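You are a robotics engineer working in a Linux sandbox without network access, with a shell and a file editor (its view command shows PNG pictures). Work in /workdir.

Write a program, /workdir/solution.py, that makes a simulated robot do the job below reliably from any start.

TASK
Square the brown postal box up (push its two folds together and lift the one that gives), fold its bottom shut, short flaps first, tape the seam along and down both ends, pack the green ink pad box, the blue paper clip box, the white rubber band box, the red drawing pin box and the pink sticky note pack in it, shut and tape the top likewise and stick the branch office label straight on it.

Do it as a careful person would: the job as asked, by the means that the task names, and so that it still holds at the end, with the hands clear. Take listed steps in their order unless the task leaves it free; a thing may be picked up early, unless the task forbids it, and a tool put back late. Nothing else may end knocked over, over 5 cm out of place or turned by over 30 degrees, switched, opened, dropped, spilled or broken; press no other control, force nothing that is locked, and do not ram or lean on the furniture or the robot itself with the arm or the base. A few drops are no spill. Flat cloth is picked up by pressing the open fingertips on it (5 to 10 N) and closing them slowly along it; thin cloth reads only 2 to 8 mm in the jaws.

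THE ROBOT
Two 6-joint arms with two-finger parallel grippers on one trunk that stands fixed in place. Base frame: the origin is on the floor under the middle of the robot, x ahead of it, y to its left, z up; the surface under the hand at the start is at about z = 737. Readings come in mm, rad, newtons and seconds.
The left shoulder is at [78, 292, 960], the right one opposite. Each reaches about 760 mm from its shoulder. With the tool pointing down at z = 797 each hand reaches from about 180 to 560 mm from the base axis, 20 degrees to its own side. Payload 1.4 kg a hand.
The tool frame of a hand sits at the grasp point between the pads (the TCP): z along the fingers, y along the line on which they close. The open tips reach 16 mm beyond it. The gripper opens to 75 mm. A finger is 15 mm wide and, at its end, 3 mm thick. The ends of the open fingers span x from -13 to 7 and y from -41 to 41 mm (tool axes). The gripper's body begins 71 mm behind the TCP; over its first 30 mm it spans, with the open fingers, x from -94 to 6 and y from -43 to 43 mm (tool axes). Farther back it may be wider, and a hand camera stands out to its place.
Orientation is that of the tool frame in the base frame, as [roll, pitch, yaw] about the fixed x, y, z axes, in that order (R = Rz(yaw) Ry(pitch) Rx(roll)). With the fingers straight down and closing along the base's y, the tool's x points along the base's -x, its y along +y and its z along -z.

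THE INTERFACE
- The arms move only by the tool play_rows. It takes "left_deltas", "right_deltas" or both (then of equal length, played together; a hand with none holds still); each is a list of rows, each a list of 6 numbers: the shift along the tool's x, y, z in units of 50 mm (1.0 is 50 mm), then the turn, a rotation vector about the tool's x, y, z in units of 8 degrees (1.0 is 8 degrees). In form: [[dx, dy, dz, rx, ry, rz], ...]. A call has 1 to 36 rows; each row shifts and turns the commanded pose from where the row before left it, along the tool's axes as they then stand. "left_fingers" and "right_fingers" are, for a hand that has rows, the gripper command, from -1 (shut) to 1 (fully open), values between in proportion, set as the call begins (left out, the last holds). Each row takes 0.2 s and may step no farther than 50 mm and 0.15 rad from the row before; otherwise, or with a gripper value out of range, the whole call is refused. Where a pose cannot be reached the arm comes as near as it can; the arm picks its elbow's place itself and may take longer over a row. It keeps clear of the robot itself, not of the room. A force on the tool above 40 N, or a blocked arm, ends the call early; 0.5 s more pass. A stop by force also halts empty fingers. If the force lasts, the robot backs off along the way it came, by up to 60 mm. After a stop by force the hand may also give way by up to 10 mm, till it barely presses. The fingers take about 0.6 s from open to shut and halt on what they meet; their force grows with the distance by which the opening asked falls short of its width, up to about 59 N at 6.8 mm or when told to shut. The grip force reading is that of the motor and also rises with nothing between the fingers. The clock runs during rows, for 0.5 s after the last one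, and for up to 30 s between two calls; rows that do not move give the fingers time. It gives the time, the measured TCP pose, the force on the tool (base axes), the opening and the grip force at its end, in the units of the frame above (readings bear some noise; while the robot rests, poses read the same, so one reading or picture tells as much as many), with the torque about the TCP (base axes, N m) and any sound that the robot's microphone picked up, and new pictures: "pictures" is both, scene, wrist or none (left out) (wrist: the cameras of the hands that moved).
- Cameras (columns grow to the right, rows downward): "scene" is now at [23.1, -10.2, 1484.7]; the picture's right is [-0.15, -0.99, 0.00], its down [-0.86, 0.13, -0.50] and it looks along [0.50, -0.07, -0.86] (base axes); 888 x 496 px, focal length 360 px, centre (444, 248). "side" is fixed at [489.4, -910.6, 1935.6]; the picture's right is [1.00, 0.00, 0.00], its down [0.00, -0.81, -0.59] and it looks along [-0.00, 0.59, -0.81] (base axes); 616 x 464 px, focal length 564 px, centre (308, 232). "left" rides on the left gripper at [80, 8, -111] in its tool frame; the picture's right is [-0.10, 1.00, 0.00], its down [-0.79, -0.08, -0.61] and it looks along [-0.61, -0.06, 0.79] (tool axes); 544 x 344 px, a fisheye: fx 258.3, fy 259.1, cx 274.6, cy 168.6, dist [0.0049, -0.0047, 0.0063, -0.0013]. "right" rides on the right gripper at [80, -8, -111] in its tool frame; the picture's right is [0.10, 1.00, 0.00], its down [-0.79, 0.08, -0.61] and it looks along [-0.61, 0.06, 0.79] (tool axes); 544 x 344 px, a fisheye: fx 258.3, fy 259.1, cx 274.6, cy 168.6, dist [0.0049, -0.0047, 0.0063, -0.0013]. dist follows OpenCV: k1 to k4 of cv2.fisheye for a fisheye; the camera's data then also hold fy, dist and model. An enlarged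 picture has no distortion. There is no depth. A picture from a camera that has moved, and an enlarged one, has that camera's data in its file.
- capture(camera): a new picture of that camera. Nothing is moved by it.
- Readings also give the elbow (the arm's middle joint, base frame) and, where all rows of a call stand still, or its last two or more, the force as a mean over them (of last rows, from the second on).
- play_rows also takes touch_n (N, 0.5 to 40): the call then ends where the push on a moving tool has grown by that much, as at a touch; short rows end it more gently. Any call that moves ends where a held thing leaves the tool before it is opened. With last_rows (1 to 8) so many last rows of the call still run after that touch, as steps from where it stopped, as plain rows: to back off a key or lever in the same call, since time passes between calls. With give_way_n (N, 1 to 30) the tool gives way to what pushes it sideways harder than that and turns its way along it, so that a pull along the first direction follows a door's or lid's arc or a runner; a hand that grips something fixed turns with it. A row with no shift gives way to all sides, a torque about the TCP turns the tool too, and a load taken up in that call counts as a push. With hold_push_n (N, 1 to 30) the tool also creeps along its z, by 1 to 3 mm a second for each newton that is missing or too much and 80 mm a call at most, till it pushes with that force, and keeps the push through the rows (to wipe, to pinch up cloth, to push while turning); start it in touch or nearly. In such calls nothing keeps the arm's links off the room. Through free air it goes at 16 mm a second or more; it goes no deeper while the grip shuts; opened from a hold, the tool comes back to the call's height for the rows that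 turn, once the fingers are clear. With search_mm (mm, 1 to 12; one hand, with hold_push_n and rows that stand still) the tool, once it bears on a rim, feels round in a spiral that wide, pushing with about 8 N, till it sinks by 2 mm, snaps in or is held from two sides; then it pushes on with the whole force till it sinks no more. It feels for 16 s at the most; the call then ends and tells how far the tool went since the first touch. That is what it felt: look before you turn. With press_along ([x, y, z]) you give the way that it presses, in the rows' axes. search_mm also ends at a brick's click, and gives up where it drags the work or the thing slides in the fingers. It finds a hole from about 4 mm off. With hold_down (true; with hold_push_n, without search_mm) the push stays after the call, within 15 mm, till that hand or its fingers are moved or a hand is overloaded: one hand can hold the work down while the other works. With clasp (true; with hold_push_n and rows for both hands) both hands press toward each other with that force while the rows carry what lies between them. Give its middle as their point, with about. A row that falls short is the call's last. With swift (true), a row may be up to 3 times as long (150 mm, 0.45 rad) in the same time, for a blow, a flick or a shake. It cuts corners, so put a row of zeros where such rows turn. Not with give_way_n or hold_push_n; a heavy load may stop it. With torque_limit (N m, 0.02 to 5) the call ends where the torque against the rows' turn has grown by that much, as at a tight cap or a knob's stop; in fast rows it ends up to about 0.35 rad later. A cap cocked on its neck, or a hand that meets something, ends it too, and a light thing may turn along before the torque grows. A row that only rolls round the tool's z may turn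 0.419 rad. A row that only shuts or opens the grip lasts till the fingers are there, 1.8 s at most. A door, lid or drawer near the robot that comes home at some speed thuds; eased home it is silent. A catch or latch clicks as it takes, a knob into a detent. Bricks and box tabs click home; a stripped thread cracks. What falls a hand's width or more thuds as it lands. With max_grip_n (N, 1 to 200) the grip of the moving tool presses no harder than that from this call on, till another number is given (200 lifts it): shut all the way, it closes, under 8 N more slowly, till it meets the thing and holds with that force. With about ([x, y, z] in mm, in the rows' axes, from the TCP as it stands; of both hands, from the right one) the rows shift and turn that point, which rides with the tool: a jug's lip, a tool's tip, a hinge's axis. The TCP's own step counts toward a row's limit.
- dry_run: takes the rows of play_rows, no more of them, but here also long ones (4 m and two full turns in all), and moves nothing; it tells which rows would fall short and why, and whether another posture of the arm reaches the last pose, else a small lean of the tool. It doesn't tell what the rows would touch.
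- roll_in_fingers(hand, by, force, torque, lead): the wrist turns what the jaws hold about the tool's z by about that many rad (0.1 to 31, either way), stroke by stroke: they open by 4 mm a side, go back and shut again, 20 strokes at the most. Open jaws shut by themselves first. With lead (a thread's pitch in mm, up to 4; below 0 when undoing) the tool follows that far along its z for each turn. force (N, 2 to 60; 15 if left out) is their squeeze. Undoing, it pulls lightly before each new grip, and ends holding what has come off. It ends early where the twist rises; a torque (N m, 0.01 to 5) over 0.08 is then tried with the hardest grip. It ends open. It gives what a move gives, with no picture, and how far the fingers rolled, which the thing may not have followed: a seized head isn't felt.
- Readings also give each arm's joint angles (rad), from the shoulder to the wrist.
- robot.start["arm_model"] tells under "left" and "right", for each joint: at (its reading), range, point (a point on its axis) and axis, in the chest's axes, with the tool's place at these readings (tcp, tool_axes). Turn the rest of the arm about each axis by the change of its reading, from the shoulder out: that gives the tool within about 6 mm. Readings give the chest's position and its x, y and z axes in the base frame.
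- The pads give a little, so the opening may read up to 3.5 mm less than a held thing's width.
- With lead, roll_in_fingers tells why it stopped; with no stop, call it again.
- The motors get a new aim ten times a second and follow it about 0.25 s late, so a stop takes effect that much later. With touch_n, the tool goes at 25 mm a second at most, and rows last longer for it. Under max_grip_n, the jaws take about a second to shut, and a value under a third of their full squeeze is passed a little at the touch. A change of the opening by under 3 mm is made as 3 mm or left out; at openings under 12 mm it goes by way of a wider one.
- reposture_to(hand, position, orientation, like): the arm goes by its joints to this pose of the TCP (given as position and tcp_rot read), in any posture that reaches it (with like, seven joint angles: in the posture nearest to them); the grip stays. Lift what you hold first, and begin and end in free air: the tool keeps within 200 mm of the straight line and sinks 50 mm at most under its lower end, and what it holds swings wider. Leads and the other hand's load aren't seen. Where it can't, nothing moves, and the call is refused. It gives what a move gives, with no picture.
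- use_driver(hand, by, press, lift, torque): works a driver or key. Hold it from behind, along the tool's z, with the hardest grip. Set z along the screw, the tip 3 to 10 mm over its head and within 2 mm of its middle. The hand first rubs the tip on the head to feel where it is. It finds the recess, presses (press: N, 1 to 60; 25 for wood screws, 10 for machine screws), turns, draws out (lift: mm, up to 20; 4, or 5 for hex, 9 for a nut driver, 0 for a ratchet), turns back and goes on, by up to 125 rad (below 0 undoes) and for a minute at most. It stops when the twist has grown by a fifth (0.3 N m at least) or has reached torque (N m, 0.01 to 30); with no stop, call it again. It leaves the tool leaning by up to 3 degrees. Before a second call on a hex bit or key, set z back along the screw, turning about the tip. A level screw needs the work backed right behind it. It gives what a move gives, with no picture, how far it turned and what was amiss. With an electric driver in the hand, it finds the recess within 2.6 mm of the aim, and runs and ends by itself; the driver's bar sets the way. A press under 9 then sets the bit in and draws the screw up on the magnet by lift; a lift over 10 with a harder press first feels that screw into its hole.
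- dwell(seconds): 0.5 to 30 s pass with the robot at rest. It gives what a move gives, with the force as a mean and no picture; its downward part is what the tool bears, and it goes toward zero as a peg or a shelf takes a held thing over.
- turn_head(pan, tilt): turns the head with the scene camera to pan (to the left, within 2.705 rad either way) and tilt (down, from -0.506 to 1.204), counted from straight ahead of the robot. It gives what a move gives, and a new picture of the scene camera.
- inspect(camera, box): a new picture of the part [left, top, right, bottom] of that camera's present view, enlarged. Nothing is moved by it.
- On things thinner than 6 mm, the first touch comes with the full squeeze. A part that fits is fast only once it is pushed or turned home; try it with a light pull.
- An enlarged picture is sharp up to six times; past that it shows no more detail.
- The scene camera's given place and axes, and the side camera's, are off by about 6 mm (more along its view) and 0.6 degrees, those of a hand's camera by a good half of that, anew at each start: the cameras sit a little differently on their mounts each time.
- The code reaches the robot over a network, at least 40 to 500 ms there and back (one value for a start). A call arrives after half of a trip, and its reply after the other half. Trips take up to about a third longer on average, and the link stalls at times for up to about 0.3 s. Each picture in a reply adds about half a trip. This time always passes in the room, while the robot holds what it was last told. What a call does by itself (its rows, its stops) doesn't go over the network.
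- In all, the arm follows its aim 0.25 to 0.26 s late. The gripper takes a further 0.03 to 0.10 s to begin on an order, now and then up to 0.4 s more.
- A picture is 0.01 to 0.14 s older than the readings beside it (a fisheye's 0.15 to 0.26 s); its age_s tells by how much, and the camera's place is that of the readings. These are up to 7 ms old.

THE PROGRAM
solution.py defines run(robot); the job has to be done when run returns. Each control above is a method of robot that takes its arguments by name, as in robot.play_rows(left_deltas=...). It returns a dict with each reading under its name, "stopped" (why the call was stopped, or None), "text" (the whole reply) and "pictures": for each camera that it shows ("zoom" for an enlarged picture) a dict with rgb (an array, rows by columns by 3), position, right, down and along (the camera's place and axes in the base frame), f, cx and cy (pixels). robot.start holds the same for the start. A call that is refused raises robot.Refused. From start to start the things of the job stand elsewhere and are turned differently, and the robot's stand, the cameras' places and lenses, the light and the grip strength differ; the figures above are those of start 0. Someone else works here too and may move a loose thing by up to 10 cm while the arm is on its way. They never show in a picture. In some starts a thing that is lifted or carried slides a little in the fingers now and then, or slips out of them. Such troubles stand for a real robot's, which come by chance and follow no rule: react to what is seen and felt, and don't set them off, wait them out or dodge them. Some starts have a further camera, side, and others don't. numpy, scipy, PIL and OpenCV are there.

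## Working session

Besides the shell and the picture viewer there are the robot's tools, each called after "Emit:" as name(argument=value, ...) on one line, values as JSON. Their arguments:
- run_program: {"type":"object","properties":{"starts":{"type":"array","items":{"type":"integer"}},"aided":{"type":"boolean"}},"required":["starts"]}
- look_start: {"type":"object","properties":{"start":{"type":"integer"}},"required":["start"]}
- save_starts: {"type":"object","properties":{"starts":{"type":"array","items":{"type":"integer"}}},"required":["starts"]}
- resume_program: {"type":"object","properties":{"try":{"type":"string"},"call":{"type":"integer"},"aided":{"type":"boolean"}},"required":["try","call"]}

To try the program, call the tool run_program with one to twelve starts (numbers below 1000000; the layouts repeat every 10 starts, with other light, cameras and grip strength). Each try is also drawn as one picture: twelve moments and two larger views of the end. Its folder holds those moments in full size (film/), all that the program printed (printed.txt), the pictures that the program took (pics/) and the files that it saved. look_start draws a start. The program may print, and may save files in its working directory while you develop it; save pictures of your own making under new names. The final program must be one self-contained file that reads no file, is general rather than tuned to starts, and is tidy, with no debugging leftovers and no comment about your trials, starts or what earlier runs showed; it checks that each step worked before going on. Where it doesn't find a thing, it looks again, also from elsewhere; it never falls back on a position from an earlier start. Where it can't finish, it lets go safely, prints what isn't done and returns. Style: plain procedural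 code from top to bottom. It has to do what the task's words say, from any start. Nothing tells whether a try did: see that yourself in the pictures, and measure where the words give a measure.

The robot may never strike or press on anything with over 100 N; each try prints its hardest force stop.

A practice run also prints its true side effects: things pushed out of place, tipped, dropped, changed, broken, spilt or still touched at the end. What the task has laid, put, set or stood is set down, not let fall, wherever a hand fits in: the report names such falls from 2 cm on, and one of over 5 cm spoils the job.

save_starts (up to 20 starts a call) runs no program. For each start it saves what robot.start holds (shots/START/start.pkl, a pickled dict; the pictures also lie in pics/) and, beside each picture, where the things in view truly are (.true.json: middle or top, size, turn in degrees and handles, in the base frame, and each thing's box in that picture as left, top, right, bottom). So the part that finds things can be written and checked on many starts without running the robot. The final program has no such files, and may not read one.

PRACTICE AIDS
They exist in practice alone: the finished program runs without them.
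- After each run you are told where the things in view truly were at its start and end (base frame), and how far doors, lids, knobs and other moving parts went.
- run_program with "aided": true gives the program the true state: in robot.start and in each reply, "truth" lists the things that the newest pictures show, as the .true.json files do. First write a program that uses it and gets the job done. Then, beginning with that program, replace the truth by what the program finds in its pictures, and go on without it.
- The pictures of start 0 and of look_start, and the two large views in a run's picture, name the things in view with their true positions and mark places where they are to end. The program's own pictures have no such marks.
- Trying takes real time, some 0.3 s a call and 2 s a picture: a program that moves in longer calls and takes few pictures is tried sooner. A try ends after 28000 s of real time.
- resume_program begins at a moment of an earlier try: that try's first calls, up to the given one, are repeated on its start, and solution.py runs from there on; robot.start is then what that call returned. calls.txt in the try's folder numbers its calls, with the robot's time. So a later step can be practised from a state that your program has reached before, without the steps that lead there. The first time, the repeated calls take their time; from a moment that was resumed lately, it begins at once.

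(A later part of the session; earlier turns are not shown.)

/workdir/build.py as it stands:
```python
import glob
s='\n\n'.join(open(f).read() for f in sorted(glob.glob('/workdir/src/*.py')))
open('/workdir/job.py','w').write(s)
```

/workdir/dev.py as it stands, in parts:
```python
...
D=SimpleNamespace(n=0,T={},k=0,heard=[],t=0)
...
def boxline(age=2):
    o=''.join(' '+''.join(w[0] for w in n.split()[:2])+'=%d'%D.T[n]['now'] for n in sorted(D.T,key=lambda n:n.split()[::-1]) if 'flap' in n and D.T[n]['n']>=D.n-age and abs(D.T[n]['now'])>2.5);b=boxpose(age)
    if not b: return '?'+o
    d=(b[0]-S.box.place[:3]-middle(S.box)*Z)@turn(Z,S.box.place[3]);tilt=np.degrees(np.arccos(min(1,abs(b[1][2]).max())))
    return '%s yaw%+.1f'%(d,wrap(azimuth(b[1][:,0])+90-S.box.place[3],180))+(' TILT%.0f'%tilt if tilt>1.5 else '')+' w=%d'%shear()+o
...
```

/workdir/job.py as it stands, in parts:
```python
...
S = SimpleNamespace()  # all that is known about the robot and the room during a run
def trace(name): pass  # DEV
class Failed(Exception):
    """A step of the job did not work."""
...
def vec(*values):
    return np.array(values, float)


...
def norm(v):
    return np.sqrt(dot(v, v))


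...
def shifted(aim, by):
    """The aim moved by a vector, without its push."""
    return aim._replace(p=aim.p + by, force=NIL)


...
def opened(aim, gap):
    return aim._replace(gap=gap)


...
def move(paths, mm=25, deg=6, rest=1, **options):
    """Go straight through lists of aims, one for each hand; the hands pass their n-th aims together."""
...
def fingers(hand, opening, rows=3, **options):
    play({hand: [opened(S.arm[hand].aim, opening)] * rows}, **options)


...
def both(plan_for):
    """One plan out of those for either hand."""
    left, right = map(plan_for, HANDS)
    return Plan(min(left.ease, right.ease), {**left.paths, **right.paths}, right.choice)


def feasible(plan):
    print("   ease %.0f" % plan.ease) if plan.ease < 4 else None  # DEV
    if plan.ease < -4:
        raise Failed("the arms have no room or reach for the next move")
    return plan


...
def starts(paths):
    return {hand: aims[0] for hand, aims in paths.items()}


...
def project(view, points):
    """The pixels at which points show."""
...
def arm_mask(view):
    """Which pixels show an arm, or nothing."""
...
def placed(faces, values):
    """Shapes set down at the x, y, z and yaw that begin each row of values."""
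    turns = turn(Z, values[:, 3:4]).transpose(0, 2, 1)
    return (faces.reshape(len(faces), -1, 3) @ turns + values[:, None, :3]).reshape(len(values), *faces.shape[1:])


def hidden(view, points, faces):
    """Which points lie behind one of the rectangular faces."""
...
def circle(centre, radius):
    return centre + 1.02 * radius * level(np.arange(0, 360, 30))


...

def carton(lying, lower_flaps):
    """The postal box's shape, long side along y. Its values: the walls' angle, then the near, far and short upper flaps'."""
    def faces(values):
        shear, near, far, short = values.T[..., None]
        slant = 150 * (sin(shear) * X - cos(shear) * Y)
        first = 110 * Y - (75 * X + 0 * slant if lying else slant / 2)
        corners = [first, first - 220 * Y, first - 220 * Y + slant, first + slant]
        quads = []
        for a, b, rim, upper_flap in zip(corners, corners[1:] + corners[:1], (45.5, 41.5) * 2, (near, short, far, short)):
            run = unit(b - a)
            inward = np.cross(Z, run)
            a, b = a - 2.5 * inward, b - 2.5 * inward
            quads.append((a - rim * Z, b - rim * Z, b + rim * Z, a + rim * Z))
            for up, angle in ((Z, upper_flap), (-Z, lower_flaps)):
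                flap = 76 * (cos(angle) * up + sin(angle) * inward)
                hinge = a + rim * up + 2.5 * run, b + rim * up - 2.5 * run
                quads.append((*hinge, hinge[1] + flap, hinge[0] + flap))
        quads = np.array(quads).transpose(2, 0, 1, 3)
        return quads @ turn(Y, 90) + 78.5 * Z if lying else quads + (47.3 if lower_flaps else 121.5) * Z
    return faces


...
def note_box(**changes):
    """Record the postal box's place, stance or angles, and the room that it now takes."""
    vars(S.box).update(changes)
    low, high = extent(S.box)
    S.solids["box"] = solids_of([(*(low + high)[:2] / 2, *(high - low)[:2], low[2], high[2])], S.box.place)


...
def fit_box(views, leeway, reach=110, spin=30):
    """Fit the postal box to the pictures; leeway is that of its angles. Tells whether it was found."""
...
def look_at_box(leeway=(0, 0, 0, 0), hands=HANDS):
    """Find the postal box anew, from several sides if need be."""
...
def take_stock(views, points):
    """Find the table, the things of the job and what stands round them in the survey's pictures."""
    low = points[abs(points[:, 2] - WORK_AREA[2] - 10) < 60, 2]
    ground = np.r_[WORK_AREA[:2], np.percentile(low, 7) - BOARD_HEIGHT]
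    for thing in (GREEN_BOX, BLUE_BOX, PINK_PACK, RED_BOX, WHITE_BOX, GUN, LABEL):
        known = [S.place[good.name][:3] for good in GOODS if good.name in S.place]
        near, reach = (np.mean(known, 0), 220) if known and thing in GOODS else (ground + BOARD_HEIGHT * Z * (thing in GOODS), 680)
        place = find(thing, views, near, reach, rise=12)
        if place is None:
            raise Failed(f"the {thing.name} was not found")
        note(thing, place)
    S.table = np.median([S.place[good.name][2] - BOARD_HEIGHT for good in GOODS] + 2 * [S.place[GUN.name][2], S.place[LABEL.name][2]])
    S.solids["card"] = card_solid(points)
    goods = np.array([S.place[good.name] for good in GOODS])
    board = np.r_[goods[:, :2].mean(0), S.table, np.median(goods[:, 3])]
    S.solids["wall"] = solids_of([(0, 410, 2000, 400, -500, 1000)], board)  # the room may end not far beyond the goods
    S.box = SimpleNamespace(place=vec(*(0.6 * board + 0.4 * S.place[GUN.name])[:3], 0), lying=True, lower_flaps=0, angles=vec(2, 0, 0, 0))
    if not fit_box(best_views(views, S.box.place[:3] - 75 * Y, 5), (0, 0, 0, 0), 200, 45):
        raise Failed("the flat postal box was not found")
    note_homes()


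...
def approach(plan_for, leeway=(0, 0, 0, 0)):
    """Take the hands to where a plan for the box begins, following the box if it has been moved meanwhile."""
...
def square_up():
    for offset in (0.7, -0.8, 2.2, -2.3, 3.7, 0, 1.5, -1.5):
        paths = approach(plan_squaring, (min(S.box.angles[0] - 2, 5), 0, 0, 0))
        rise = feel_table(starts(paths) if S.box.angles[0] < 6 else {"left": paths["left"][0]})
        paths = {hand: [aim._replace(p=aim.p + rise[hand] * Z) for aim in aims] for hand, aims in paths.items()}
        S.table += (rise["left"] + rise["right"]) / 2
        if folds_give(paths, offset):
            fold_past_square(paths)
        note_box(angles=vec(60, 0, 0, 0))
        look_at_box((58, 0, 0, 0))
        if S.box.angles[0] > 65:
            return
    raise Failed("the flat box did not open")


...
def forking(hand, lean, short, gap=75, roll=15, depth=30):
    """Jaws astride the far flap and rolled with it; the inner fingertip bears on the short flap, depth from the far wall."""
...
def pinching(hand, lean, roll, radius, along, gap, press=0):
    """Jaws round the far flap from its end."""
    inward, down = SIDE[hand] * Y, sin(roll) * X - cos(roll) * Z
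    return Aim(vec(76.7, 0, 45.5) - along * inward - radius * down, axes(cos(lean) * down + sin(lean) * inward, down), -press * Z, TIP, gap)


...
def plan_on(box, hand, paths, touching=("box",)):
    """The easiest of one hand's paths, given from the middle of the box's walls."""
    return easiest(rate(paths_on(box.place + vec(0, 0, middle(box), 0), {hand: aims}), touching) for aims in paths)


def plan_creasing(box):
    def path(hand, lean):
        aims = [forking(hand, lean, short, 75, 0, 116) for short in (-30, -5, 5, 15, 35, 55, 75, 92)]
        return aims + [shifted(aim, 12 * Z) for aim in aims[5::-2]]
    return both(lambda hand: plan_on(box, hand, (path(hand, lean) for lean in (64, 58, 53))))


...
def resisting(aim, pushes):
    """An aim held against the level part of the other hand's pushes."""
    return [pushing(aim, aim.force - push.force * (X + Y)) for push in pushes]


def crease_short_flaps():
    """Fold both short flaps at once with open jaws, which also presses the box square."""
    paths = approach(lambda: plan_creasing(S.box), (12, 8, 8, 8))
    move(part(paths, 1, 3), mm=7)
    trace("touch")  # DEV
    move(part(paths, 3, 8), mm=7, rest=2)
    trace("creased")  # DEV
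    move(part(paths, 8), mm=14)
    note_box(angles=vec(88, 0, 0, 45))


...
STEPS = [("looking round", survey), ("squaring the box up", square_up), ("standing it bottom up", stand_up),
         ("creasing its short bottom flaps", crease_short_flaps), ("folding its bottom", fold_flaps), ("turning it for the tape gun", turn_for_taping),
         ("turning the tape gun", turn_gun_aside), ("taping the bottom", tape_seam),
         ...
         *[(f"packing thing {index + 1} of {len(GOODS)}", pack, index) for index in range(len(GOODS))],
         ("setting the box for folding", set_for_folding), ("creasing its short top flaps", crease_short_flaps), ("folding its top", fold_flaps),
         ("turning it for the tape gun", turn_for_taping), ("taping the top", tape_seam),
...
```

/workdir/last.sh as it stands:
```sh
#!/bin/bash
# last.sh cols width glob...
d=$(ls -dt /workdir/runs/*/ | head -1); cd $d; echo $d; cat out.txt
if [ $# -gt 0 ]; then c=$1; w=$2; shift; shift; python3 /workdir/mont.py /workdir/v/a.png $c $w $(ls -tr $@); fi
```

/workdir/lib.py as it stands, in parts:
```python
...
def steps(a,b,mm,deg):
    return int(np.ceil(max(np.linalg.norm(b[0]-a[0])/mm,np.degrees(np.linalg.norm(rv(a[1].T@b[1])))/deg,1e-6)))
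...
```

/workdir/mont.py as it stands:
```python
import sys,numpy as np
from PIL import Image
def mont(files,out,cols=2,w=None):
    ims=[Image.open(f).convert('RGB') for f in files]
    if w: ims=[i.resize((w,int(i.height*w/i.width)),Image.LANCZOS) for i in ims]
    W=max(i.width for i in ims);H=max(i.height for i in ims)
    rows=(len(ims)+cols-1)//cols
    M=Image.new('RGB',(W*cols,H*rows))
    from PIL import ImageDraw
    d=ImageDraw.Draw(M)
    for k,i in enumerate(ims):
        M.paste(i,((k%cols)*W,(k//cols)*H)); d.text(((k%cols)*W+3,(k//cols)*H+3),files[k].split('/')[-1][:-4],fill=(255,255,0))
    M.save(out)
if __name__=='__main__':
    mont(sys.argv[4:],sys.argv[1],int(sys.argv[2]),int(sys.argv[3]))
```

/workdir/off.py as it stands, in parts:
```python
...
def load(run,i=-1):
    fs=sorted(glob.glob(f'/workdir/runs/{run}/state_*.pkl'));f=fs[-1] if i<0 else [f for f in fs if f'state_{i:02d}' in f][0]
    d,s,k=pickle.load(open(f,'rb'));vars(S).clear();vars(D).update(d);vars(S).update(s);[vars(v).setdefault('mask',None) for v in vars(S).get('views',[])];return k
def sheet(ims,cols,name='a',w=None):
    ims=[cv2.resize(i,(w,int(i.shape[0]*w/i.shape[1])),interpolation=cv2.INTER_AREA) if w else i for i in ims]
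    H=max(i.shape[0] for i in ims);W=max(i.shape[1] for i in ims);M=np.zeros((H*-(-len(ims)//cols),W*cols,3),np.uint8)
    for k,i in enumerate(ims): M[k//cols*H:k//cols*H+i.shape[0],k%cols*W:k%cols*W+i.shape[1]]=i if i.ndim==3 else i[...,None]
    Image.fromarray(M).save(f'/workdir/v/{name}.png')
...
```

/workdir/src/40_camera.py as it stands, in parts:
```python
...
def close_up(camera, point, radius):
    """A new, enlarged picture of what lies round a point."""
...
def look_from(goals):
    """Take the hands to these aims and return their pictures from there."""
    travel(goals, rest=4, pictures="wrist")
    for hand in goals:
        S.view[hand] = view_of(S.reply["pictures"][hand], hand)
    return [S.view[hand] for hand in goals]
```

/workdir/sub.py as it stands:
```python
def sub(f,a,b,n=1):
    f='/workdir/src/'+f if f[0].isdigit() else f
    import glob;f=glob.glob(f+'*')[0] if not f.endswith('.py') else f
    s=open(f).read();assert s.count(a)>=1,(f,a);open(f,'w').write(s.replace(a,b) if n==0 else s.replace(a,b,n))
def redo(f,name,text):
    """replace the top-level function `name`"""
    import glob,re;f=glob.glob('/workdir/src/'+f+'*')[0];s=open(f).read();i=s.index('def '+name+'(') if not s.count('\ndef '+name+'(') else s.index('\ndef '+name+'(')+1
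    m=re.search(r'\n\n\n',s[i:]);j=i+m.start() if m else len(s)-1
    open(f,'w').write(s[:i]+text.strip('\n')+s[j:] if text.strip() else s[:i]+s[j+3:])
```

```bash
cd /workdir && ./last.sh 5 320 '0*.png'
```

```text
/workdir/runs/048_start6/
resumed /workdir/runs/047_start6/state_03_48_t108.1.pkl
== 3 creasing its short bottom flaps call 48 t 108.1
   box [431  -6   7  79  -1   3  -4] moved [6 1 1] q 0.30 50    true [ 4.3 17.1  2.5] yaw+0.4 w=78
53 touch [-3.5 20.7  2.5] yaw+15.0 w=75 lb=4 rb=4 | l[-5 -1 -3]F[ 0 -2  0] r[-2  2 -2]F[0 2 1]
55 creased [-64.8  57.8   2.4] yaw+47.9 w=45 bb=-6 lb=5 | l[-11  -6  19]F[  2  -2 -12] r[ -3 -14 -30]F[ 1  0 -2]
== 4 folding its bottom call 56 t 124.8
   box [338 -61 -13  91  -7   7  74] moved [-93 -55 -20] q -0.00 58    true [ 7.2 75.2 22.6] yaw+16.3 TILT17 w=74 bb=-7 lb=6
   box [425 -81  30  91  -4   3  33] moved [ -6 -76  23] q -0.01 60    true [-52.5 -69.8 -34.1] yaw-65.7 TILT11 w=65
   box [306 113   1  89  -6  -1  63] moved [-125  119   -6] q 0.04 62    true [-45.3 -70.1 -40.3] yaw-65.0 w=65
   box [395 -24 -63  95  -1   5  56] moved [-36 -18 -70] q -0.01 64    true [-45.3 -70.1 -40.3] yaw-65.0 w=65
64 146.4   File "/workdir/job.py", line 1393, in fold_flaps
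    paths = approach(lambda: plan_short_flaps(S.box), (8, 8, 8, 45))
  File "/workdir/job.py", line 1063, in approach
    look_at_box(leeway)
    ~~~~~~~~~~~^^^^^^^^
  File "/workdir/job.py", line 994, in look_at_box
    raise Failed("the postal box was not found as it should stand")
job.Failed: the postal box was not found as it should stand

heard [(59, 'thud')]
```

View /workdir/v/a.png

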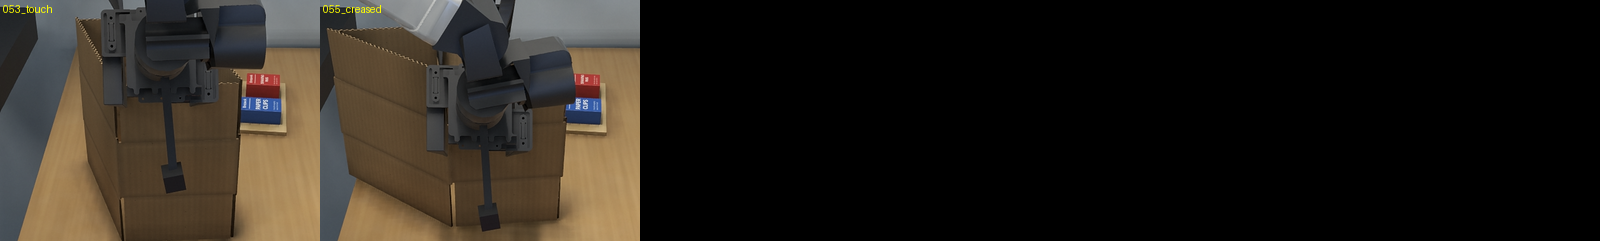

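```bash
cd /workdir && python3 - <<'EOF'
from sub import *
redo('64','plan_creasing','''def plan_creasing(box, pusher="right"):
    def path(hand, lean):
        if hand == pusher:
            aims = [forking(hand, lean, short, 0, 0, 121) for short in (-30, -5, 15, 35, 55, 75, 97)]
            return aims + [shifted(aim, 12 * Z) for aim in aims[4::-2]]
        grip = shifted(pinching(hand, lean - 4, 0, 48, 40, 44), -153 * X)
        return [shifted(grip, 55 * Z), grip] + [opened(grip, 0)] * 8
    return both(lambda hand: plan_on(box, hand, (path(hand, lean) for lean in (64, 58, 53))))
''')
redo('64','crease_short_flaps','''def crease_short_flap(pusher, holder):
    """Fold one short flap while the other hand holds the near long flap; this also presses the box square."""
    paths = approach(lambda: plan_creasing(S.box, pusher), (12, 8, 8, 30))
    move({holder: paths[holder][1:2]}, mm=14)
    fingers(holder, 0, rows=5, max_grip_n=35)
    print("   gap", gap(holder))  # DEV
    push = paths[pusher][1:7]
    move({pusher: push[:2], holder: resisting(paths[holder][2], push[:2])}, mm=7, rest=2)  # DEV
    trace("15")  # DEV
    push = push[2:]  # DEV
    move({pusher: push, holder: resisting(paths[holder][2], push)}, mm=7, rest=2)
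    trace("creased")  # DEV
    move({pusher: paths[pusher][7:]}, mm=14)
    fingers(holder, 44)
    move({holder: paths[holder][:1]})
    note_box(angles=vec(88, 0, 0, S.box.angles[3] + 22))
''')
sub('90','("creasing its short bottom flaps", crease_short_flaps)','("creasing its right bottom flap", crease_short_flap, "right", "left"), ("creasing its left bottom flap", crease_short_flap, "left", "right")')
sub('90','("creasing its short top flaps", crease_short_flaps)','("creasing its right top flap", crease_short_flap, "right", "left"), ("creasing its left top flap", crease_short_flap, "left", "right")')
# separate angles for the two short flaps
import re,glob
for f in glob.glob('src/*.py')+['mock.py']:
    s=open(f).read()
    print(f,re.findall(r'angles=vec\([^)]*\)+|\(\d+, \d+, \d+, \d+\)\)|leeway=\([^)]*\)',s))
EOF
cat src/50_fit.py
```

```text
src/20_motion.py []
src/00_basics.py []
src/70_tape.py ['(1, 1, 0, 1))', 'angles=vec(90, 90, 90, 90))']
src/62_carry.py []
src/50_fit.py []
src/30_plan.py []
src/60_square.py ['leeway=(0, 0, 0, 0)', '(1, 1, 0, 2))', '(22, 14, 11, 8))', 'angles=vec(90, 0, 0, 0))', 'angles=vec(60, 0, 0, 0))', '(58, 0, 0, 0))']
src/80_label.py []
src/40_camera.py []
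src/45_survey.py []
src/55_things.py ['leeway=(0, 0, 0, 0)', 'angles=vec(2, 0, 0, 0))']
src/64_fold.py ['(0, 7, 10, 15))', '(12, 8, 8, 30))', 'angles=vec(88, 0, 0, S.box.angles[3] + 22))', '(8, 8, 8, 45))', 'angles=vec(90, 0, 60, 90))', '(75, 32, 35, 145))', 'angles=vec(90, 90, 30, 90))', 'angles=vec(90, 52, 52, 90))']
src/10_arm.py []
src/90_main.py ['(60, 72, 48, 84))']
src/75_pack.py []
mock.py ['angles=vec(90,0,0,0))', 'angles=vec(2,0,0,0))']
# ---------------------------------------------------------------- fitting shapes to the edges in pictures

DIRECTIONS = 12
SPREADS = (7, 3, 0)  # pixels by which an edge may be missed, from the rough search to the fine one


def arm_mask(view):
    """Which pixels show an arm, or nothing."""
    if view.mask is not None:
        return view.mask
    height, width = view.rgb.shape[:2]
    rays = sight(view, np.mgrid[2:width:4, 2:height:4].T - 0.5) @ view.R.T
    mask = np.zeros(rays.shape[:2], bool)
    for hand, (centres, radii) in zip(HANDS, view.covers):
        if hand == view.camera:
            centres = (centres - view.meant.p) @ view.meant.R @ view.tool.R.T + view.tool.p
        reach = norm(centres[0] - view.p)
        apart = reach > radii + 25
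        mask |= (rays @ unit(centres[0, apart] - view.p).T > np.sqrt(1 - ((radii + 3) / reach)[apart] ** 2)).any(-1)
    rim = cv2.dilate(cv2.erode((view.rgb.max(-1) < 4).astype(np.uint8), np.ones((5, 5))), np.ones((15, 15)))
    view.mask = (cv2.resize(mask.astype(np.uint8), (width, height)) | rim) > 0
    return view.mask


def edge_maps(view):
    """For each spread and direction, how much each pixel speaks for an edge (above 0) or against one."""
    tone = cv2.GaussianBlur(np.log(view.rgb + np.float32(15)), (0, 0), 1.1)
    slope = {order: cv2.Sobel(tone, -1, *order, scale=sum(order) / 8) for order in ((1, 0), (0, 1), (2, 0), (1, 1), (0, 2))}
    steps = []
    for angle in np.arange(DIRECTIONS) * 180 / DIRECTIONS:
        c, s, (v, u) = float(cos(angle)), float(sin(angle)), np.mgrid[-5:6, -5:6]
        streak = np.exp(-(u * c + v * s) ** 2 / 30 - (v * c - u * s) ** 2 / 0.5)
        step = cv2.filter2D(slope[0, 1] * c - slope[1, 0] * s, -1, streak)
        line = cv2.filter2D(slope[0, 2] * c * c - slope[1, 1] * 2 * c * s + slope[2, 0] * s * s, -1, streak)
        steps.append(np.sqrt(cv2.transform(step * step + 2.5 * line * line, np.ones((1, 3)))))
    peak = cv2.dilate(np.max(steps, 0), np.ones((5, 5))) + 1e-6
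    shown = ~arm_mask(view)
    grain = 2 * np.percentile(peak[shown], 35) if shown.any() else 1
    clear = (np.array(steps) / peak) ** 3 * peak**2 / (peak**2 + grain**2) * shown
    maps = []
    for spread in SPREADS:
        disc = cv2.getStructuringElement(cv2.MORPH_ELLIPSE, (spread + 1 + spread % 2,) * 2)
        layers = np.array([cv2.GaussianBlur(cv2.dilate(layer, disc), (0, 0), 0.5 + spread / 3) for layer in clear])
        maps.append(((layers - cv2.blur(layers.mean(0), (31, 31)) - 0.1) * shown).astype(np.float32))
    return maps


def placed(faces, values):
    """Shapes set down at the x, y, z and yaw that begin each row of values."""
    turns = turn(Z, values[:, 3:4]).transpose(0, 2, 1)
    return (faces.reshape(len(faces), -1, 3) @ turns + values[:, None, :3]).reshape(len(values), *faces.shape[1:])


def hidden(view, points, faces):
    """Which points lie behind one of the rectangular faces."""
    sides = faces[:, [1, 3]] - faces[:, :1]
    normal = unit(np.cross(sides[:, 0], sides[:, 1]))
    rays = unit(points - view.p)[..., None, :]
    depth = dot(faces[:, 0] - view.p, normal) / (dot(rays, normal) + 1e-9)
    shares = dot((view.p + rays * depth[..., None] - faces[:, 0])[..., None, :], sides) / dot(sides, sides)
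    return ((abs(shares - 0.5) < 0.52).all(-1) & (depth > 0) & (depth < norm(points - view.p)[..., None] - 8)).any(-1)


def edge_support(views, maps, shape, around, count):
    """A measure of how well the edges of a shape, as far as they show at the values around, lie on the pictures' edges."""
    shares = ((np.arange(count) + 0.5) / count)[:, None]

    def edges(values):
        faces = placed(shape(values[:, 4:]), values)
        return faces, faces.reshape(len(faces), -1, 1, 3), (np.roll(faces, 1, 2) - faces).reshape(len(faces), -1, 1, 3)

    faces, starts, runs = edges(around[None])
    points = (starts + runs * shares)[0]
    weights = [~hidden(view, points, faces[0]) * norm(runs[0]) for view in views]

    def support(values):
        _, starts, runs = edges(values)
        total = seen = 0
        for view, layers, weight in zip(views, maps, weights):
            used = weight.any(1)
            pixels = project(view, starts[:, used] + runs[:, used] * shares)
            layer = np.round(azimuth(np.gradient(pixels, axis=2)) * DIRECTIONS / 180) % DIRECTIONS
            inside = (pixels[..., 1] > 0) & (pixels[..., 1] < layers.shape[1] - 1)
            pixels[..., 1] += layer * layers.shape[1]
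            marks = sample(layers.reshape(-1, layers.shape[2]), pixels.reshape(len(values), -1, 2)) * inside.reshape(len(values), -1)
            total, seen = total + marks @ weight[used].ravel(), seen + (marks != 0) @ weight[used].ravel()
        return total / count, total / (seen + 100 * count)

    return support


def fit(views, shape, guess, leeway, tries=6000):
    """The values (x, y, z, yaw, then the shape's own) within guess +- leeway that fit best, and how well they fit."""
    random = np.random.default_rng(0)
    maps = list(zip(*[edge_maps(view) for view in views]))
    stride = np.minimum(leeway / 2, np.r_[6, 6, 4, 3, [8] * (len(guess) - 4)])
    pool = guess + leeway * random.uniform(-1, 1, (tries, len(guess))) * random.choice([0.15, 0.4, 1, 1], (tries, 1))
    pool = pool[np.argsort(-edge_support(views, maps[0], shape, guess, 4)(pool)[0])]
    results = []
    while len(pool) and len(results) < 6:
        values, sway = pool[0], stride
        pool = pool[(abs(pool - values)[:, :4] > 2 * stride[:4] + 1).any(1)]
        for spread in (0, 1, 2):
            support = edge_support(views, maps[spread], shape, values, 5 + 2 * spread)
            for _ in range(4):
                trials = np.clip(values + sway * random.normal(size=(70, len(guess))), guess - leeway, guess + leeway)
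                elite = trials[np.argsort(-support(trials)[0])[:8]]
                values, sway = elite.mean(0), (sway + elite.std(0)) / 2
        results.append((*np.ravel(support(values[None])), values))
    _, quality, values = max(results, key=lambda result: result[0])
    return values, quality
```

```bash
cd /workdir && python3 - <<'EOF'
from sub import *
sub('55',"then the near, far and short upper flaps'.","then the near, far, right and left upper flaps'.")
sub('55',"shear, near, far, short = values","shear, near, far, right, left = values")
sub('55',"(near, short, far, short)","(near, right, far, left)")
sub('55',"leeway=(0, 0, 0, 0)","leeway=RIGID")
sub('55',"angles=vec(2, 0, 0, 0)","angles=2 * WALLS")
sub('55',"5), (0, 0, 0, 0), 200","5), RIGID, 200")
sub('55',"def carton(lying","RIGID, WALLS, FLAPS = np.zeros(5), vec(1, 0, 0, 0, 0), vec(0, 1, 1, 1, 1)\n\n\ndef carton(lying")
sub('60',"leeway=(0, 0, 0, 0)","leeway=RIGID")
sub('60',"angles=vec(90, 0, 0, 0)","angles=90 * WALLS")
sub('60',"angles=vec(60, 0, 0, 0)","angles=60 * WALLS")
sub('60',"look_at_box((58, 0, 0, 0))","look_at_box(58 * WALLS)")
sub('60',"(min(S.box.angles[0] - 2, 5), 0, 0, 0))","min(S.box.angles[0] - 2, 5) * WALLS)")
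sub('64',"(12, 8, 8, 30))","(12, 8, 8, 20, 20))")
sub('64',"note_box(angles=vec(88, 0, 0, S.box.angles[3] + 22))","note_box(angles=vec(88, 0, 0, 48, 48 * (pusher == \"left\")))")
sub('64',"(8, 8, 8, 45))","(8, 8, 8, 25, 25))")
sub('64',"vec(90, 0, 60, 90)","vec(90, 0, 60, 90, 90)")
sub('64',"vec(90, 90, 30, 90)","vec(90, 90, 30, 90, 90)")
sub('64',"vec(90, 52, 52, 90)","vec(90, 52, 52, 90, 90)")
sub('70',"vec(90, 90, 90, 90)","90 * (WALLS + FLAPS)")
sub('62',"vec(90, 0, 0, 0)","90 * WALLS")
EOF
sed -i 's/vec(90,0,0,0)/90*WALLS/;s/vec(2,0,0,0)/2*WALLS/' mock.py
cat > exp.py <<'EOF'
from dev import *
def setup(steps):
    if hasattr(S,'box') and len(S.box.angles)==4: S.box.angles=np.r_[S.box.angles,0]
    return steps[:7]
EOF
python3 build.py
```

```text
(no output)
```

Emit:
resume_program(try="047_start6", call=48, aided=true)

```text
start 6: the program ran to its end; ended at 125 s after 8 calls; force stops 0; side effects: none; picture: runs/049_start6/film.png
truly, at the start (base frame, mm): brown postal box middle [453.0, 29.0, 744.0], turned -87.0 degrees; green ink pad box middle [482.0, 236.0, 761.0], turned 87.0 degrees; brown postal box inside top [413.0, 27.0, 820.0], turned -87.0 degrees; blue paper clip box middle [592.0, 231.0, 763.0], turned 87.0 degrees; white rubber band box middle [418.0, 329.0, 765.0], turned 87.0 degrees; red drawing pin box middle [600.0, 320.0, 764.0], turned 87.0 degrees; pink sticky note pack middle [512.0, 324.0, 766.0], turned 87.0 degrees; branch office label middle [492.0, -503.0, 817.0], turned -90.0 degrees; brown postal box back bottom flap middle [377.0, -125.0, 753.0], turned to 0.0 degrees (shut 90.0, open 0.0); brown postal box right bottom flap middle [383.0, -160.0, 746.0], turned to -0.0 degrees (shut 90.0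, open 0.0); goods board middle [506.0, 280.0, 746.0], turned 87.0 degrees; brown postal box front bottom flap middle [369.0, 25.0, 744.0], turned to 0.0 degrees (shut 90.0, open 0.0); brown postal box left bottom flap middle [371.0, 60.0, 750.0], turned to 0.0 degrees (shut 90.0, open 0.0); brown postal box back wall middle [461.0, -120.0, 753.0], turned to 178.0 degrees (shut 90.0, open 0.0); brown postal box right wall middle [463.0, -156.0, 746.0], turned to 2.0 degrees (shut 90.0, open 0.0); brown postal box left wall middle [451.0, 64.0, 750.0], turned to 2.0 degrees (shut 90.0, open 0.0)
truly, at the end (base frame, mm): brown postal box middle [357.0, 1.0, 863.0], turned -83.0 degrees; blue paper clip box middle [592.0, 231.0, 763.0], turned 87.0 degrees; white rubber band box middle [418.0, 329.0, 765.0], turned 87.0 degrees; red drawing pin box middle [600.0, 320.0, 764.0], turned 87.0 degrees; pink sticky note pack middle [512.0, 324.0, 766.0], turned 87.0 degrees; branch office label middle [492.0, -503.0, 817.0], turned -90.0 degrees; brown postal box right bottom flap middle [448.0, -114.0, 943.0], turned to 0.0 degrees (shut 90.0, open 0.0); brown postal box front bottom flap middle [357.0, 1.0, 947.0], turned to 0.2 degrees (shut 90.0, open 0.0); brown postal box right wall middle [448.0, -114.0, 863.0], turned to 78.7 degrees (shut 90.0, open 0.0); brown postal box left bottom flap middle [420.0, 108.0, 943.0], turned to -0.0 degrees (shut 90.0, open 0.0); brown postal box back bottom flap middle [510.0, -8.0, 947.0], turned to 1.2 degrees (shut 90.0, open 0.0); brown postal box right top flap middle [448.0, -114.0, 783.0], turned to -0.0 degrees (shut 90.0, open 0.0); brown postal box left wall middle [420.0, 108.0, 863.0], turned to 78.7 degrees (shut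 90.0, open 0.0); brown postal box back wall middle [510.0, -8.0, 863.0], turned to 101.3 degrees (shut 90.0, open 0.0); brown postal box front top flap middle [358.0, 2.0, 779.0], turned to 1.4 degrees (shut 90.0, open 0.0); red tape gun middle [447.0, -336.0, 771.0], turned 2.0 degrees
truly, parts that move: brown postal box back bottom flap turns from 90 (shut) to 0 (open) degrees: 0 at the start, 0 to 1.2 on the way, 1.2 at the end; brown postal box right bottom flap turns from 90 (shut) to 0 (open) degrees: -0 at the start, -0 to -0 on the way, 0 at the end; brown postal box front bottom flap turns from 90 (shut) to 0 (open) degrees: 0 at the start, 0 to 0.2 on the way, 0.2 at the end; brown postal box left bottom flap turns from 90 (shut) to 0 (open) degrees: 0 at the start, 0 to 0 on the way, -0 at the end; brown postal box back wall turns from 90 (shut) to 0 (open) degrees: 178 at the start, 101.3 to 178 on the way, 101.3 at the end; brown postal box right wall turns from 90 (shut) to 0 (open) degrees: 2 at the start, 2 to 78.7 on the way, 78.7 at the end; brown postal box left wall turns from 90 (shut) to 0 (open) degrees: 2 at the start, 2 to 78.7 on the way, 78.7 at the end; brown postal box left top flap turns from 90 (shut) to 0 (open) degrees: 0 at the start, 0 to 0 on the way, 0 at the end
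```

```bash
cd /workdir && ./last.sh 6 280 '0*.png' '1*.png' 2>/dev/null
```

```text
/workdir/runs/049_start6/
resumed /workdir/runs/047_start6/state_03_48_t108.1.pkl
== 3 creasing its right bottom flap call 48 t 108.1
   box [417 -10  14  71   0   2   1] moved [-9 -3  8] q 0.34 50    true [21.3 16.3  2.5] yaw-6.9 w=78
   ease 0
   box [430  -6   7  79   1   4  -2] moved [14  3 -7] q 0.31 52    true [ 4.9 17.2  2.5] yaw+0.5 w=78
   box [414 -10  16  70   0   1   0] moved [-17  -4   9] q 0.35 54    true [24.9 15.3  2.5] yaw-8.6 w=78
   ease -3
   box [430  -6   7  79   2   3  -1] moved [16  4 -9] q 0.31 56    true [ 5.7 17.3  2.5] yaw+0.2 w=78
56 124.7   File "/workdir/job.py", line 1388, in crease_short_flap
    paths = approach(lambda: plan_creasing(S.box, pusher), (12, 8, 8, 20, 20))
  File "/workdir/job.py", line 1071, in approach
    raise Failed("the postal box does not stay in its place")
job.Failed: the postal box does not stay in its place
```

View /workdir/v/a.png

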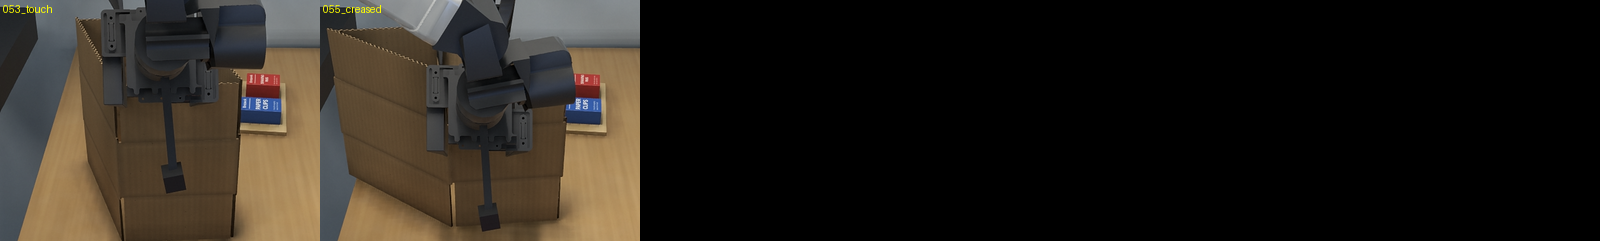

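```bash
cd /workdir && cat off.py && cat > vf.py <<'EOF'
"""python3 vf.py run fitnumbers... : draws the fit on its views"""
from off import *
ims=[]
for n in sys.argv[2:]:
    views,a,S.box,S.table,D.T,D.n=pickle.load(open(glob.glob(f'runs/{sys.argv[1]}*/fit_{int(n):03d}.pkl')[0],'rb'));S.solids={}
    job.fit_box(views,*a);print(boxline())
    faces=placed(carton(S.box.lying,S.box.lower_flaps)(S.box.angles[None]),S.box.place[None])[0]
    for v in views:
        im=v.rgb.copy();im[arm_mask(v)]//=2
        for f in faces:
            P=np.concatenate([np.linspace(f[i],f[(i+1)%4],14) for i in range(4)]);P=P[~hidden(v,P,faces)]
            for p in project(v,P[None])[0] if len(P) else []: cv2.circle(im,tuple(int(x) for x in p.clip(-9999,9999)),1+im.shape[1]//700,(0,255,0),-1)
        ims.append(cv2.resize(im,(int(im.shape[1]*300/im.shape[0]),300)))
sheet(ims,3)
EOF
python3 vf.py 049 50
```

```text
"""offline helpers"""
import sys,glob,os;sys.path.insert(0,'/workdir')
from dev import *
import dev,job
def load(run,i=-1):
    fs=sorted(glob.glob(f'/workdir/runs/{run}/state_*.pkl'));f=fs[-1] if i<0 else [f for f in fs if f'state_{i:02d}' in f][0]
    d,s,k=pickle.load(open(f,'rb'));vars(S).clear();vars(D).update(d);vars(S).update(s);[vars(v).setdefault('mask',None) for v in vars(S).get('views',[])];return k
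def sheet(ims,cols,name='a',w=None):
    ims=[cv2.resize(i,(w,int(i.shape[0]*w/i.shape[1])),interpolation=cv2.INTER_AREA) if w else i for i in ims]
    H=max(i.shape[0] for i in ims);W=max(i.shape[1] for i in ims);M=np.zeros((H*-(-len(ims)//cols),W*cols,3),np.uint8)
    for k,i in enumerate(ims): M[k//cols*H:k//cols*H+i.shape[0],k%cols*W:k%cols*W+i.shape[1]]=i if i.ndim==3 else i[...,None]
    Image.fromarray(M).save(f'/workdir/v/{name}.png')
def patch_views():
    V=S.views
    for i,v in enumerate(V):
        if hasattr(v,'covers'): continue
        k=(i if v.camera!='scene' else 10)//2*2;v.covers=[cover(h,V[k+j].q[None]) for j,h in enumerate(HANDS)]
        if v.camera!='scene': v.meant=posture(v.camera,v.q)
def draw(v,shape,values,im=None,col=(0,255,255),crop=0):
    im=v.rgb.copy() if im is None else im;F=placed(shape(values[None,4:]),values[None])[0]
    P=F.reshape(-1,1,3)+(np.roll(F,1,1)-F).reshape(-1,1,3)*np.linspace(0,1,12)[:,None];u=project(v,P)[~hidden(v,P,F)]
    for p in u.round().astype(int): cv2.circle(im,tuple(map(int,p)),0 if v.bend is not None else 1,col,-1)
    if crop:
        c=(u.max(0)+u.min(0))/2;s=crop/(np.ptp(u,axis=0).max()*1.25+10);im=cv2.warpAffine(im,np.c_[np.eye(2)*s,crop/2-c*s],(crop,crop))
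    return im
   box [417 -10  14  71   0   2   1] moved [-9 -3  8] q 0.34 [21.3 16.3  2.5] yaw-6.9 w=78
```

View /workdir/v/a.png

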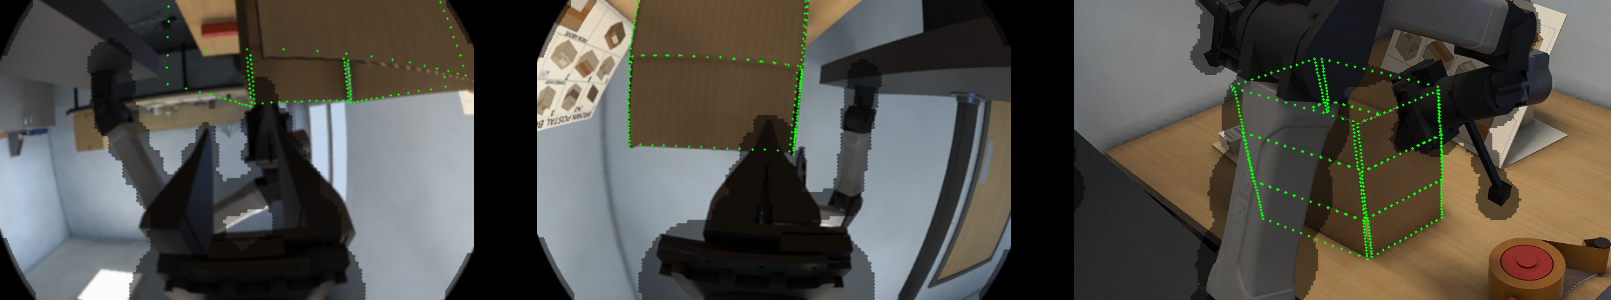

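```bash
cd /workdir && python3 - <<'EOF'
from sub import *
redo('60','approach','''def approach(plan_for, leeway=RIGID):
    """Take the hands to where a plan for the box begins, following the box if it has been moved meanwhile."""
    expected = np.inf
    for _ in range(4):
        look_at_box(leeway)
        paths, confirmed = feasible(plan_for()).paths, norm(S.box.place - expected) < 6
        views, expected = look_from(starts(paths)), S.box.place
        stays = fit_box(views + [close_up("scene", S.solids["box"][0].centre, 240)], RIGID) and norm(S.box.place - expected) < 14
        if stays or confirmed:
            note_box(place=expected)
            return paths
    raise Failed("the postal box does not stay in its place")
''')
EOF
python3 build.py; sed -i 's/^if \[ \$# -gt 0 \]; then/rm -f \/workdir\/v\/a.png; if [ $# -gt 0 ]; then/' last.sh; sed -n '/^def look_from/,/^def /p' src/40_camera.py
```

```text
def look_from(goals):
    """Take the hands to these aims and return their pictures from there."""
    travel(goals, rest=4, pictures="wrist")
    for hand in goals:
        S.view[hand] = view_of(S.reply["pictures"][hand], hand)
    return [S.view[hand] for hand in goals]
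```

Emit:
resume_program(try="047_start6", call=48, aided=true)

```text
start 6: the program ran to its end; ended at 253 s after 56 calls; force stops 1, the hardest at 116 N; side effects: post carton back bottom is still touched; post carton front bottom is still touched; picture: runs/050_start6/film.png
truly, at the start (base frame, mm): brown postal box middle [453.0, 29.0, 744.0], turned -87.0 degrees; green ink pad box middle [482.0, 236.0, 761.0], turned 87.0 degrees; brown postal box inside top [413.0, 27.0, 820.0], turned -87.0 degrees; blue paper clip box middle [592.0, 231.0, 763.0], turned 87.0 degrees; white rubber band box middle [418.0, 329.0, 765.0], turned 87.0 degrees; red drawing pin box middle [600.0, 320.0, 764.0], turned 87.0 degrees; pink sticky note pack middle [512.0, 324.0, 766.0], turned 87.0 degrees; branch office label middle [492.0, -503.0, 817.0], turned -90.0 degrees; brown postal box back bottom flap middle [377.0, -125.0, 753.0], turned to 0.0 degrees (shut 90.0, open 0.0); brown postal box right bottom flap middle [383.0, -160.0, 746.0], turned to -0.0 degrees (shut 90.0, open 0.0); goods board middle [506.0, 280.0, 746.0], turned 87.0 degrees; brown postal box front bottom flap middle [369.0, 25.0, 744.0], turned to 0.0 degrees (shut 90.0, open 0.0); brown postal box left bottom flap middle [371.0, 60.0, 750.0], turned to 0.0 degrees (shut 90.0, open 0.0); brown postal box back wall middle [461.0, -120.0, 753.0], turned to 178.0 degrees (shut 90.0, open 0.0); brown postal box right wall middle [463.0, -156.0, 746.0], turned to 2.0 degrees (shut 90.0, open 0.0); brown postal box left wall middle [451.0, 64.0, 750.0], turned to 2.0 degrees (shut 90.0, open 0.0)
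truly, at the end (base frame, mm): brown postal box middle [330.0, -39.0, 889.0], turned -20.0 degrees; brown postal box inside top [359.0, 40.0, 908.0], turned -20.0 degrees; blue paper clip box middle [592.0, 231.0, 763.0], turned 87.0 degrees; red drawing pin box middle [600.0, 320.0, 764.0], turned 87.0 degrees; pink sticky note pack middle [512.0, 324.0, 766.0], turned 87.0 degrees; branch office label middle [492.0, -503.0, 817.0], turned -90.0 degrees; brown postal box front top flap middle [323.0, -57.0, 807.0], turned to 0.7 degrees (shut 90.0, open 0.0); brown postal box back bottom flap middle [460.0, 61.0, 940.0], turned to 5.5 degrees (shut 90.0, open 0.0); brown postal box back wall middle [454.0, 45.0, 858.0], turned to 125.9 degrees (shut 90.0, open 0.0); brown postal box left bottom flap middle [294.0, 61.0, 951.0], turned to 0.1 degrees (shut 90.0, open 0.0); brown postal box front bottom flap middle [337.0, -18.0, 970.0], turned to 1.4 degrees (shut 90.0, open 0.0); brown postal box left wall middle [288.0, 43.0, 873.0], turned to 54.1 degrees (shut 90.0, open 0.0); brown postal box right bottom flap middle [503.0, -19.0, 951.0], turned to -1.4 degrees (shut 90.0, open 0.0); brown postal box left top flap middle [281.0, 24.0, 796.0], turned to 0.7 degrees (shut 90.0, open 0.0); brown postal box right wall middle [496.0, -36.0, 874.0], turned to 54.1 degrees (shut 90.0, open 0.0); brown postal box right top flap middle [490.0, -55.0, 796.0], turned to -1.4 degrees (shut 90.0, open 0.0)
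truly, parts that move: brown postal box back bottom flap turns from 90 (shut) to 0 (open) degrees: 0 at the start, -0.3 to 5.6 on the way, 5.5 at the end; brown postal box right bottom flap turns from 90 (shut) to 0 (open) degrees: -0 at the start, -1.4 to 9.6 on the way, -1.4 at the end; brown postal box front bottom flap turns from 90 (shut) to 0 (open) degrees: 0 at the start, -0.5 to 1.4 on the way, 1.4 at the end; brown postal box left bottom flap turns from 90 (shut) to 0 (open) degrees: 0 at the start, 0 to 8.5 on the way, 0.1 at the end; brown postal box back wall turns from 90 (shut) to 0 (open) degrees: 178 at the start, 65 to 178 on the way, 125.9 at the end; brown postal box right wall turns from 90 (shut) to 0 (open) degrees: 2 at the start, 2 to 115 on the way, 54.1 at the end; brown postal box left wall turns from 90 (shut) to 0 (open) degrees: 2 at the start, 2 to 115 on the way, 54.1 at the end; brown postal box left top flap turns from 90 (shut) to 0 (open) degrees: 0 at the start, 0 to 1.1 on the way, 0.7 at the end
```

```bash
cd /workdir && ./last.sh 6 280 '[0-9]*.png'
```

```text
/workdir/runs/050_start6/
resumed /workdir/runs/047_start6/state_03_48_t108.1.pkl
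== 3 creasing its right bottom flap call 48 t 108.1
   box [431  -5   7  78   2   1   1] moved [6 2 1] q 0.32 50    true [ 4.3 15.8  2.5] yaw+0.2 w=78
   box [429  -7   8  78   2   1   1] moved [-2 -2  0] q 0.35 52    true [ 6.4 17.5  2.5] yaw-0.0 w=78
   gap 2.8
56 15 [-0.  12.9  2.6] yaw-0.2 w=90 rb=9 | l[-4 -2 -5]F[ 0 -2  2] r[-6  6 -1]F[0 2 1]
58 creased [ 0.2 13.1  2.5] yaw-0.4 w=115 rb=3 | l[-3 -1 -5]F[0 2 1] r[ -4 -22 -30]F[ 0  1 -1]
== 4 creasing its left bottom flap call 61 t 136.7
   box [427   4   7  88   2   1  48] moved [-4  9  0] q 0.32 63    true [2.9 3.5 2.5] yaw-0.1 w=88
   box [427   4   7  88   2   1  48] moved [0 0 0] q 0.25 65    true [3.  3.9 2.5] yaw-0.0 w=88
   gap 2.8
69 15 [2.1 8.4 4.9] yaw+1.2 w=69 lb=8 | l[ 1 -1  3]F[ 0 -4 -1] r[-2  4 -3]F[-1  2  2]
71 creased [-3.7  5.7  2.5] yaw+1.8 w=43 | l[-10  18 -33]F[-1 -1 -1] r[-6  1 -4]F[ 1 -1  1]
== 5 folding its bottom call 74 t 168.5
   box [425  -7   7  80   2   8  59] moved [ -3 -11   0] q 0.13 76    true [ 3.4 13.4  2.5] yaw+0.3 w=60
   box [442 -32  -8  80   2   8  59] moved [ 17 -25 -15] q 0.13 78    true [-25.8  33.1   2.7] yaw+15.1 w=65
   box [418  -6   6  82   2   6  53] moved [-24  27  14] q 0.13 80    true [2.7 8.7 2.5] yaw+0.6 w=66
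   box [442 -31 -10  82   2   6  53] moved [ 24 -25 -16] q 0.09 82    true [1.5 8.8 2.5] yaw+0.3 w=66 rb=2
   box [423 -27   7  75   2   3  66] moved [  5 -21   1] q 0.21 84    true [ 4.  22.6  2.5] yaw+0.1 w=67
   box [412 -29   2  75   2   3  66] moved [-11  -2  -5] q 0.12 86    true [16.5 25.6  2.4] yaw+6.9 w=68
88 short [-32.7  63.    2.4] yaw+35.9 w=48 | l[-20  16 -44]F[1 0 0] r[  1 -17 -37]F[-1  0 -1]
93 rolled [-78.1  37.4   2.4] yaw+50.6 w=62 | l[-30  20 -74]F[ 0 -1  0] r[-18 -16 -57]F[-2 -1  2]
97 out [-78.   38.2   2.4] yaw+50.6 w=62 | l[-10   4 -33]F[0 0 0]
100 near [-73.1  65.9   8.8] yaw+64.4 TILT21 w=49 | l[-15   1 -35]F[1 0 0] r[-59 -47 -73]F[-1 -1  1]
102 left out [-66.9  68.9   9.2] yaw+63.4 TILT16 w=51 | r[-60 -48 -74]F[0 0 0]
104 STOPPED stopped in row 18 (left hand): the force on the tool passed its limit at 116 N (the readings are from after the stop); the commanded pose is now the measured one
104 253.4   File "/workdir/job.py", line 1428, in fold_flaps
    move({"left": far, "right": resisting(near[-1], far)}, mm=7)
    ~~~~^^^^^^^^^^^^^^^^^^^^^^^^^^^^^^^^^^^^^^^^^^^^^^^^^^^^^^^^
  File "/workdir/job.py", line 304, in move
    play({hand: aims + aims[-1:] * rest for hand, aims in call.items()}, **options)
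    ~~~~^^^^^^^^^^^^^^^^^^^^^^^^^^^^^^^^^^^^^^^^^^^^^^^^^^^^^^^^^^^^^^^^^^^^^^^^^^^
  File "/workdir/job.py", line 289, in play
    raise Failed("the move was stopped: " + str(S.reply["stopped"]))
job.Failed: the move was stopped: stopped in row 18 (left hand): the force on the tool passed its limit at 116 N (the readings are from after the stop); the commanded pose is now the measured one
```

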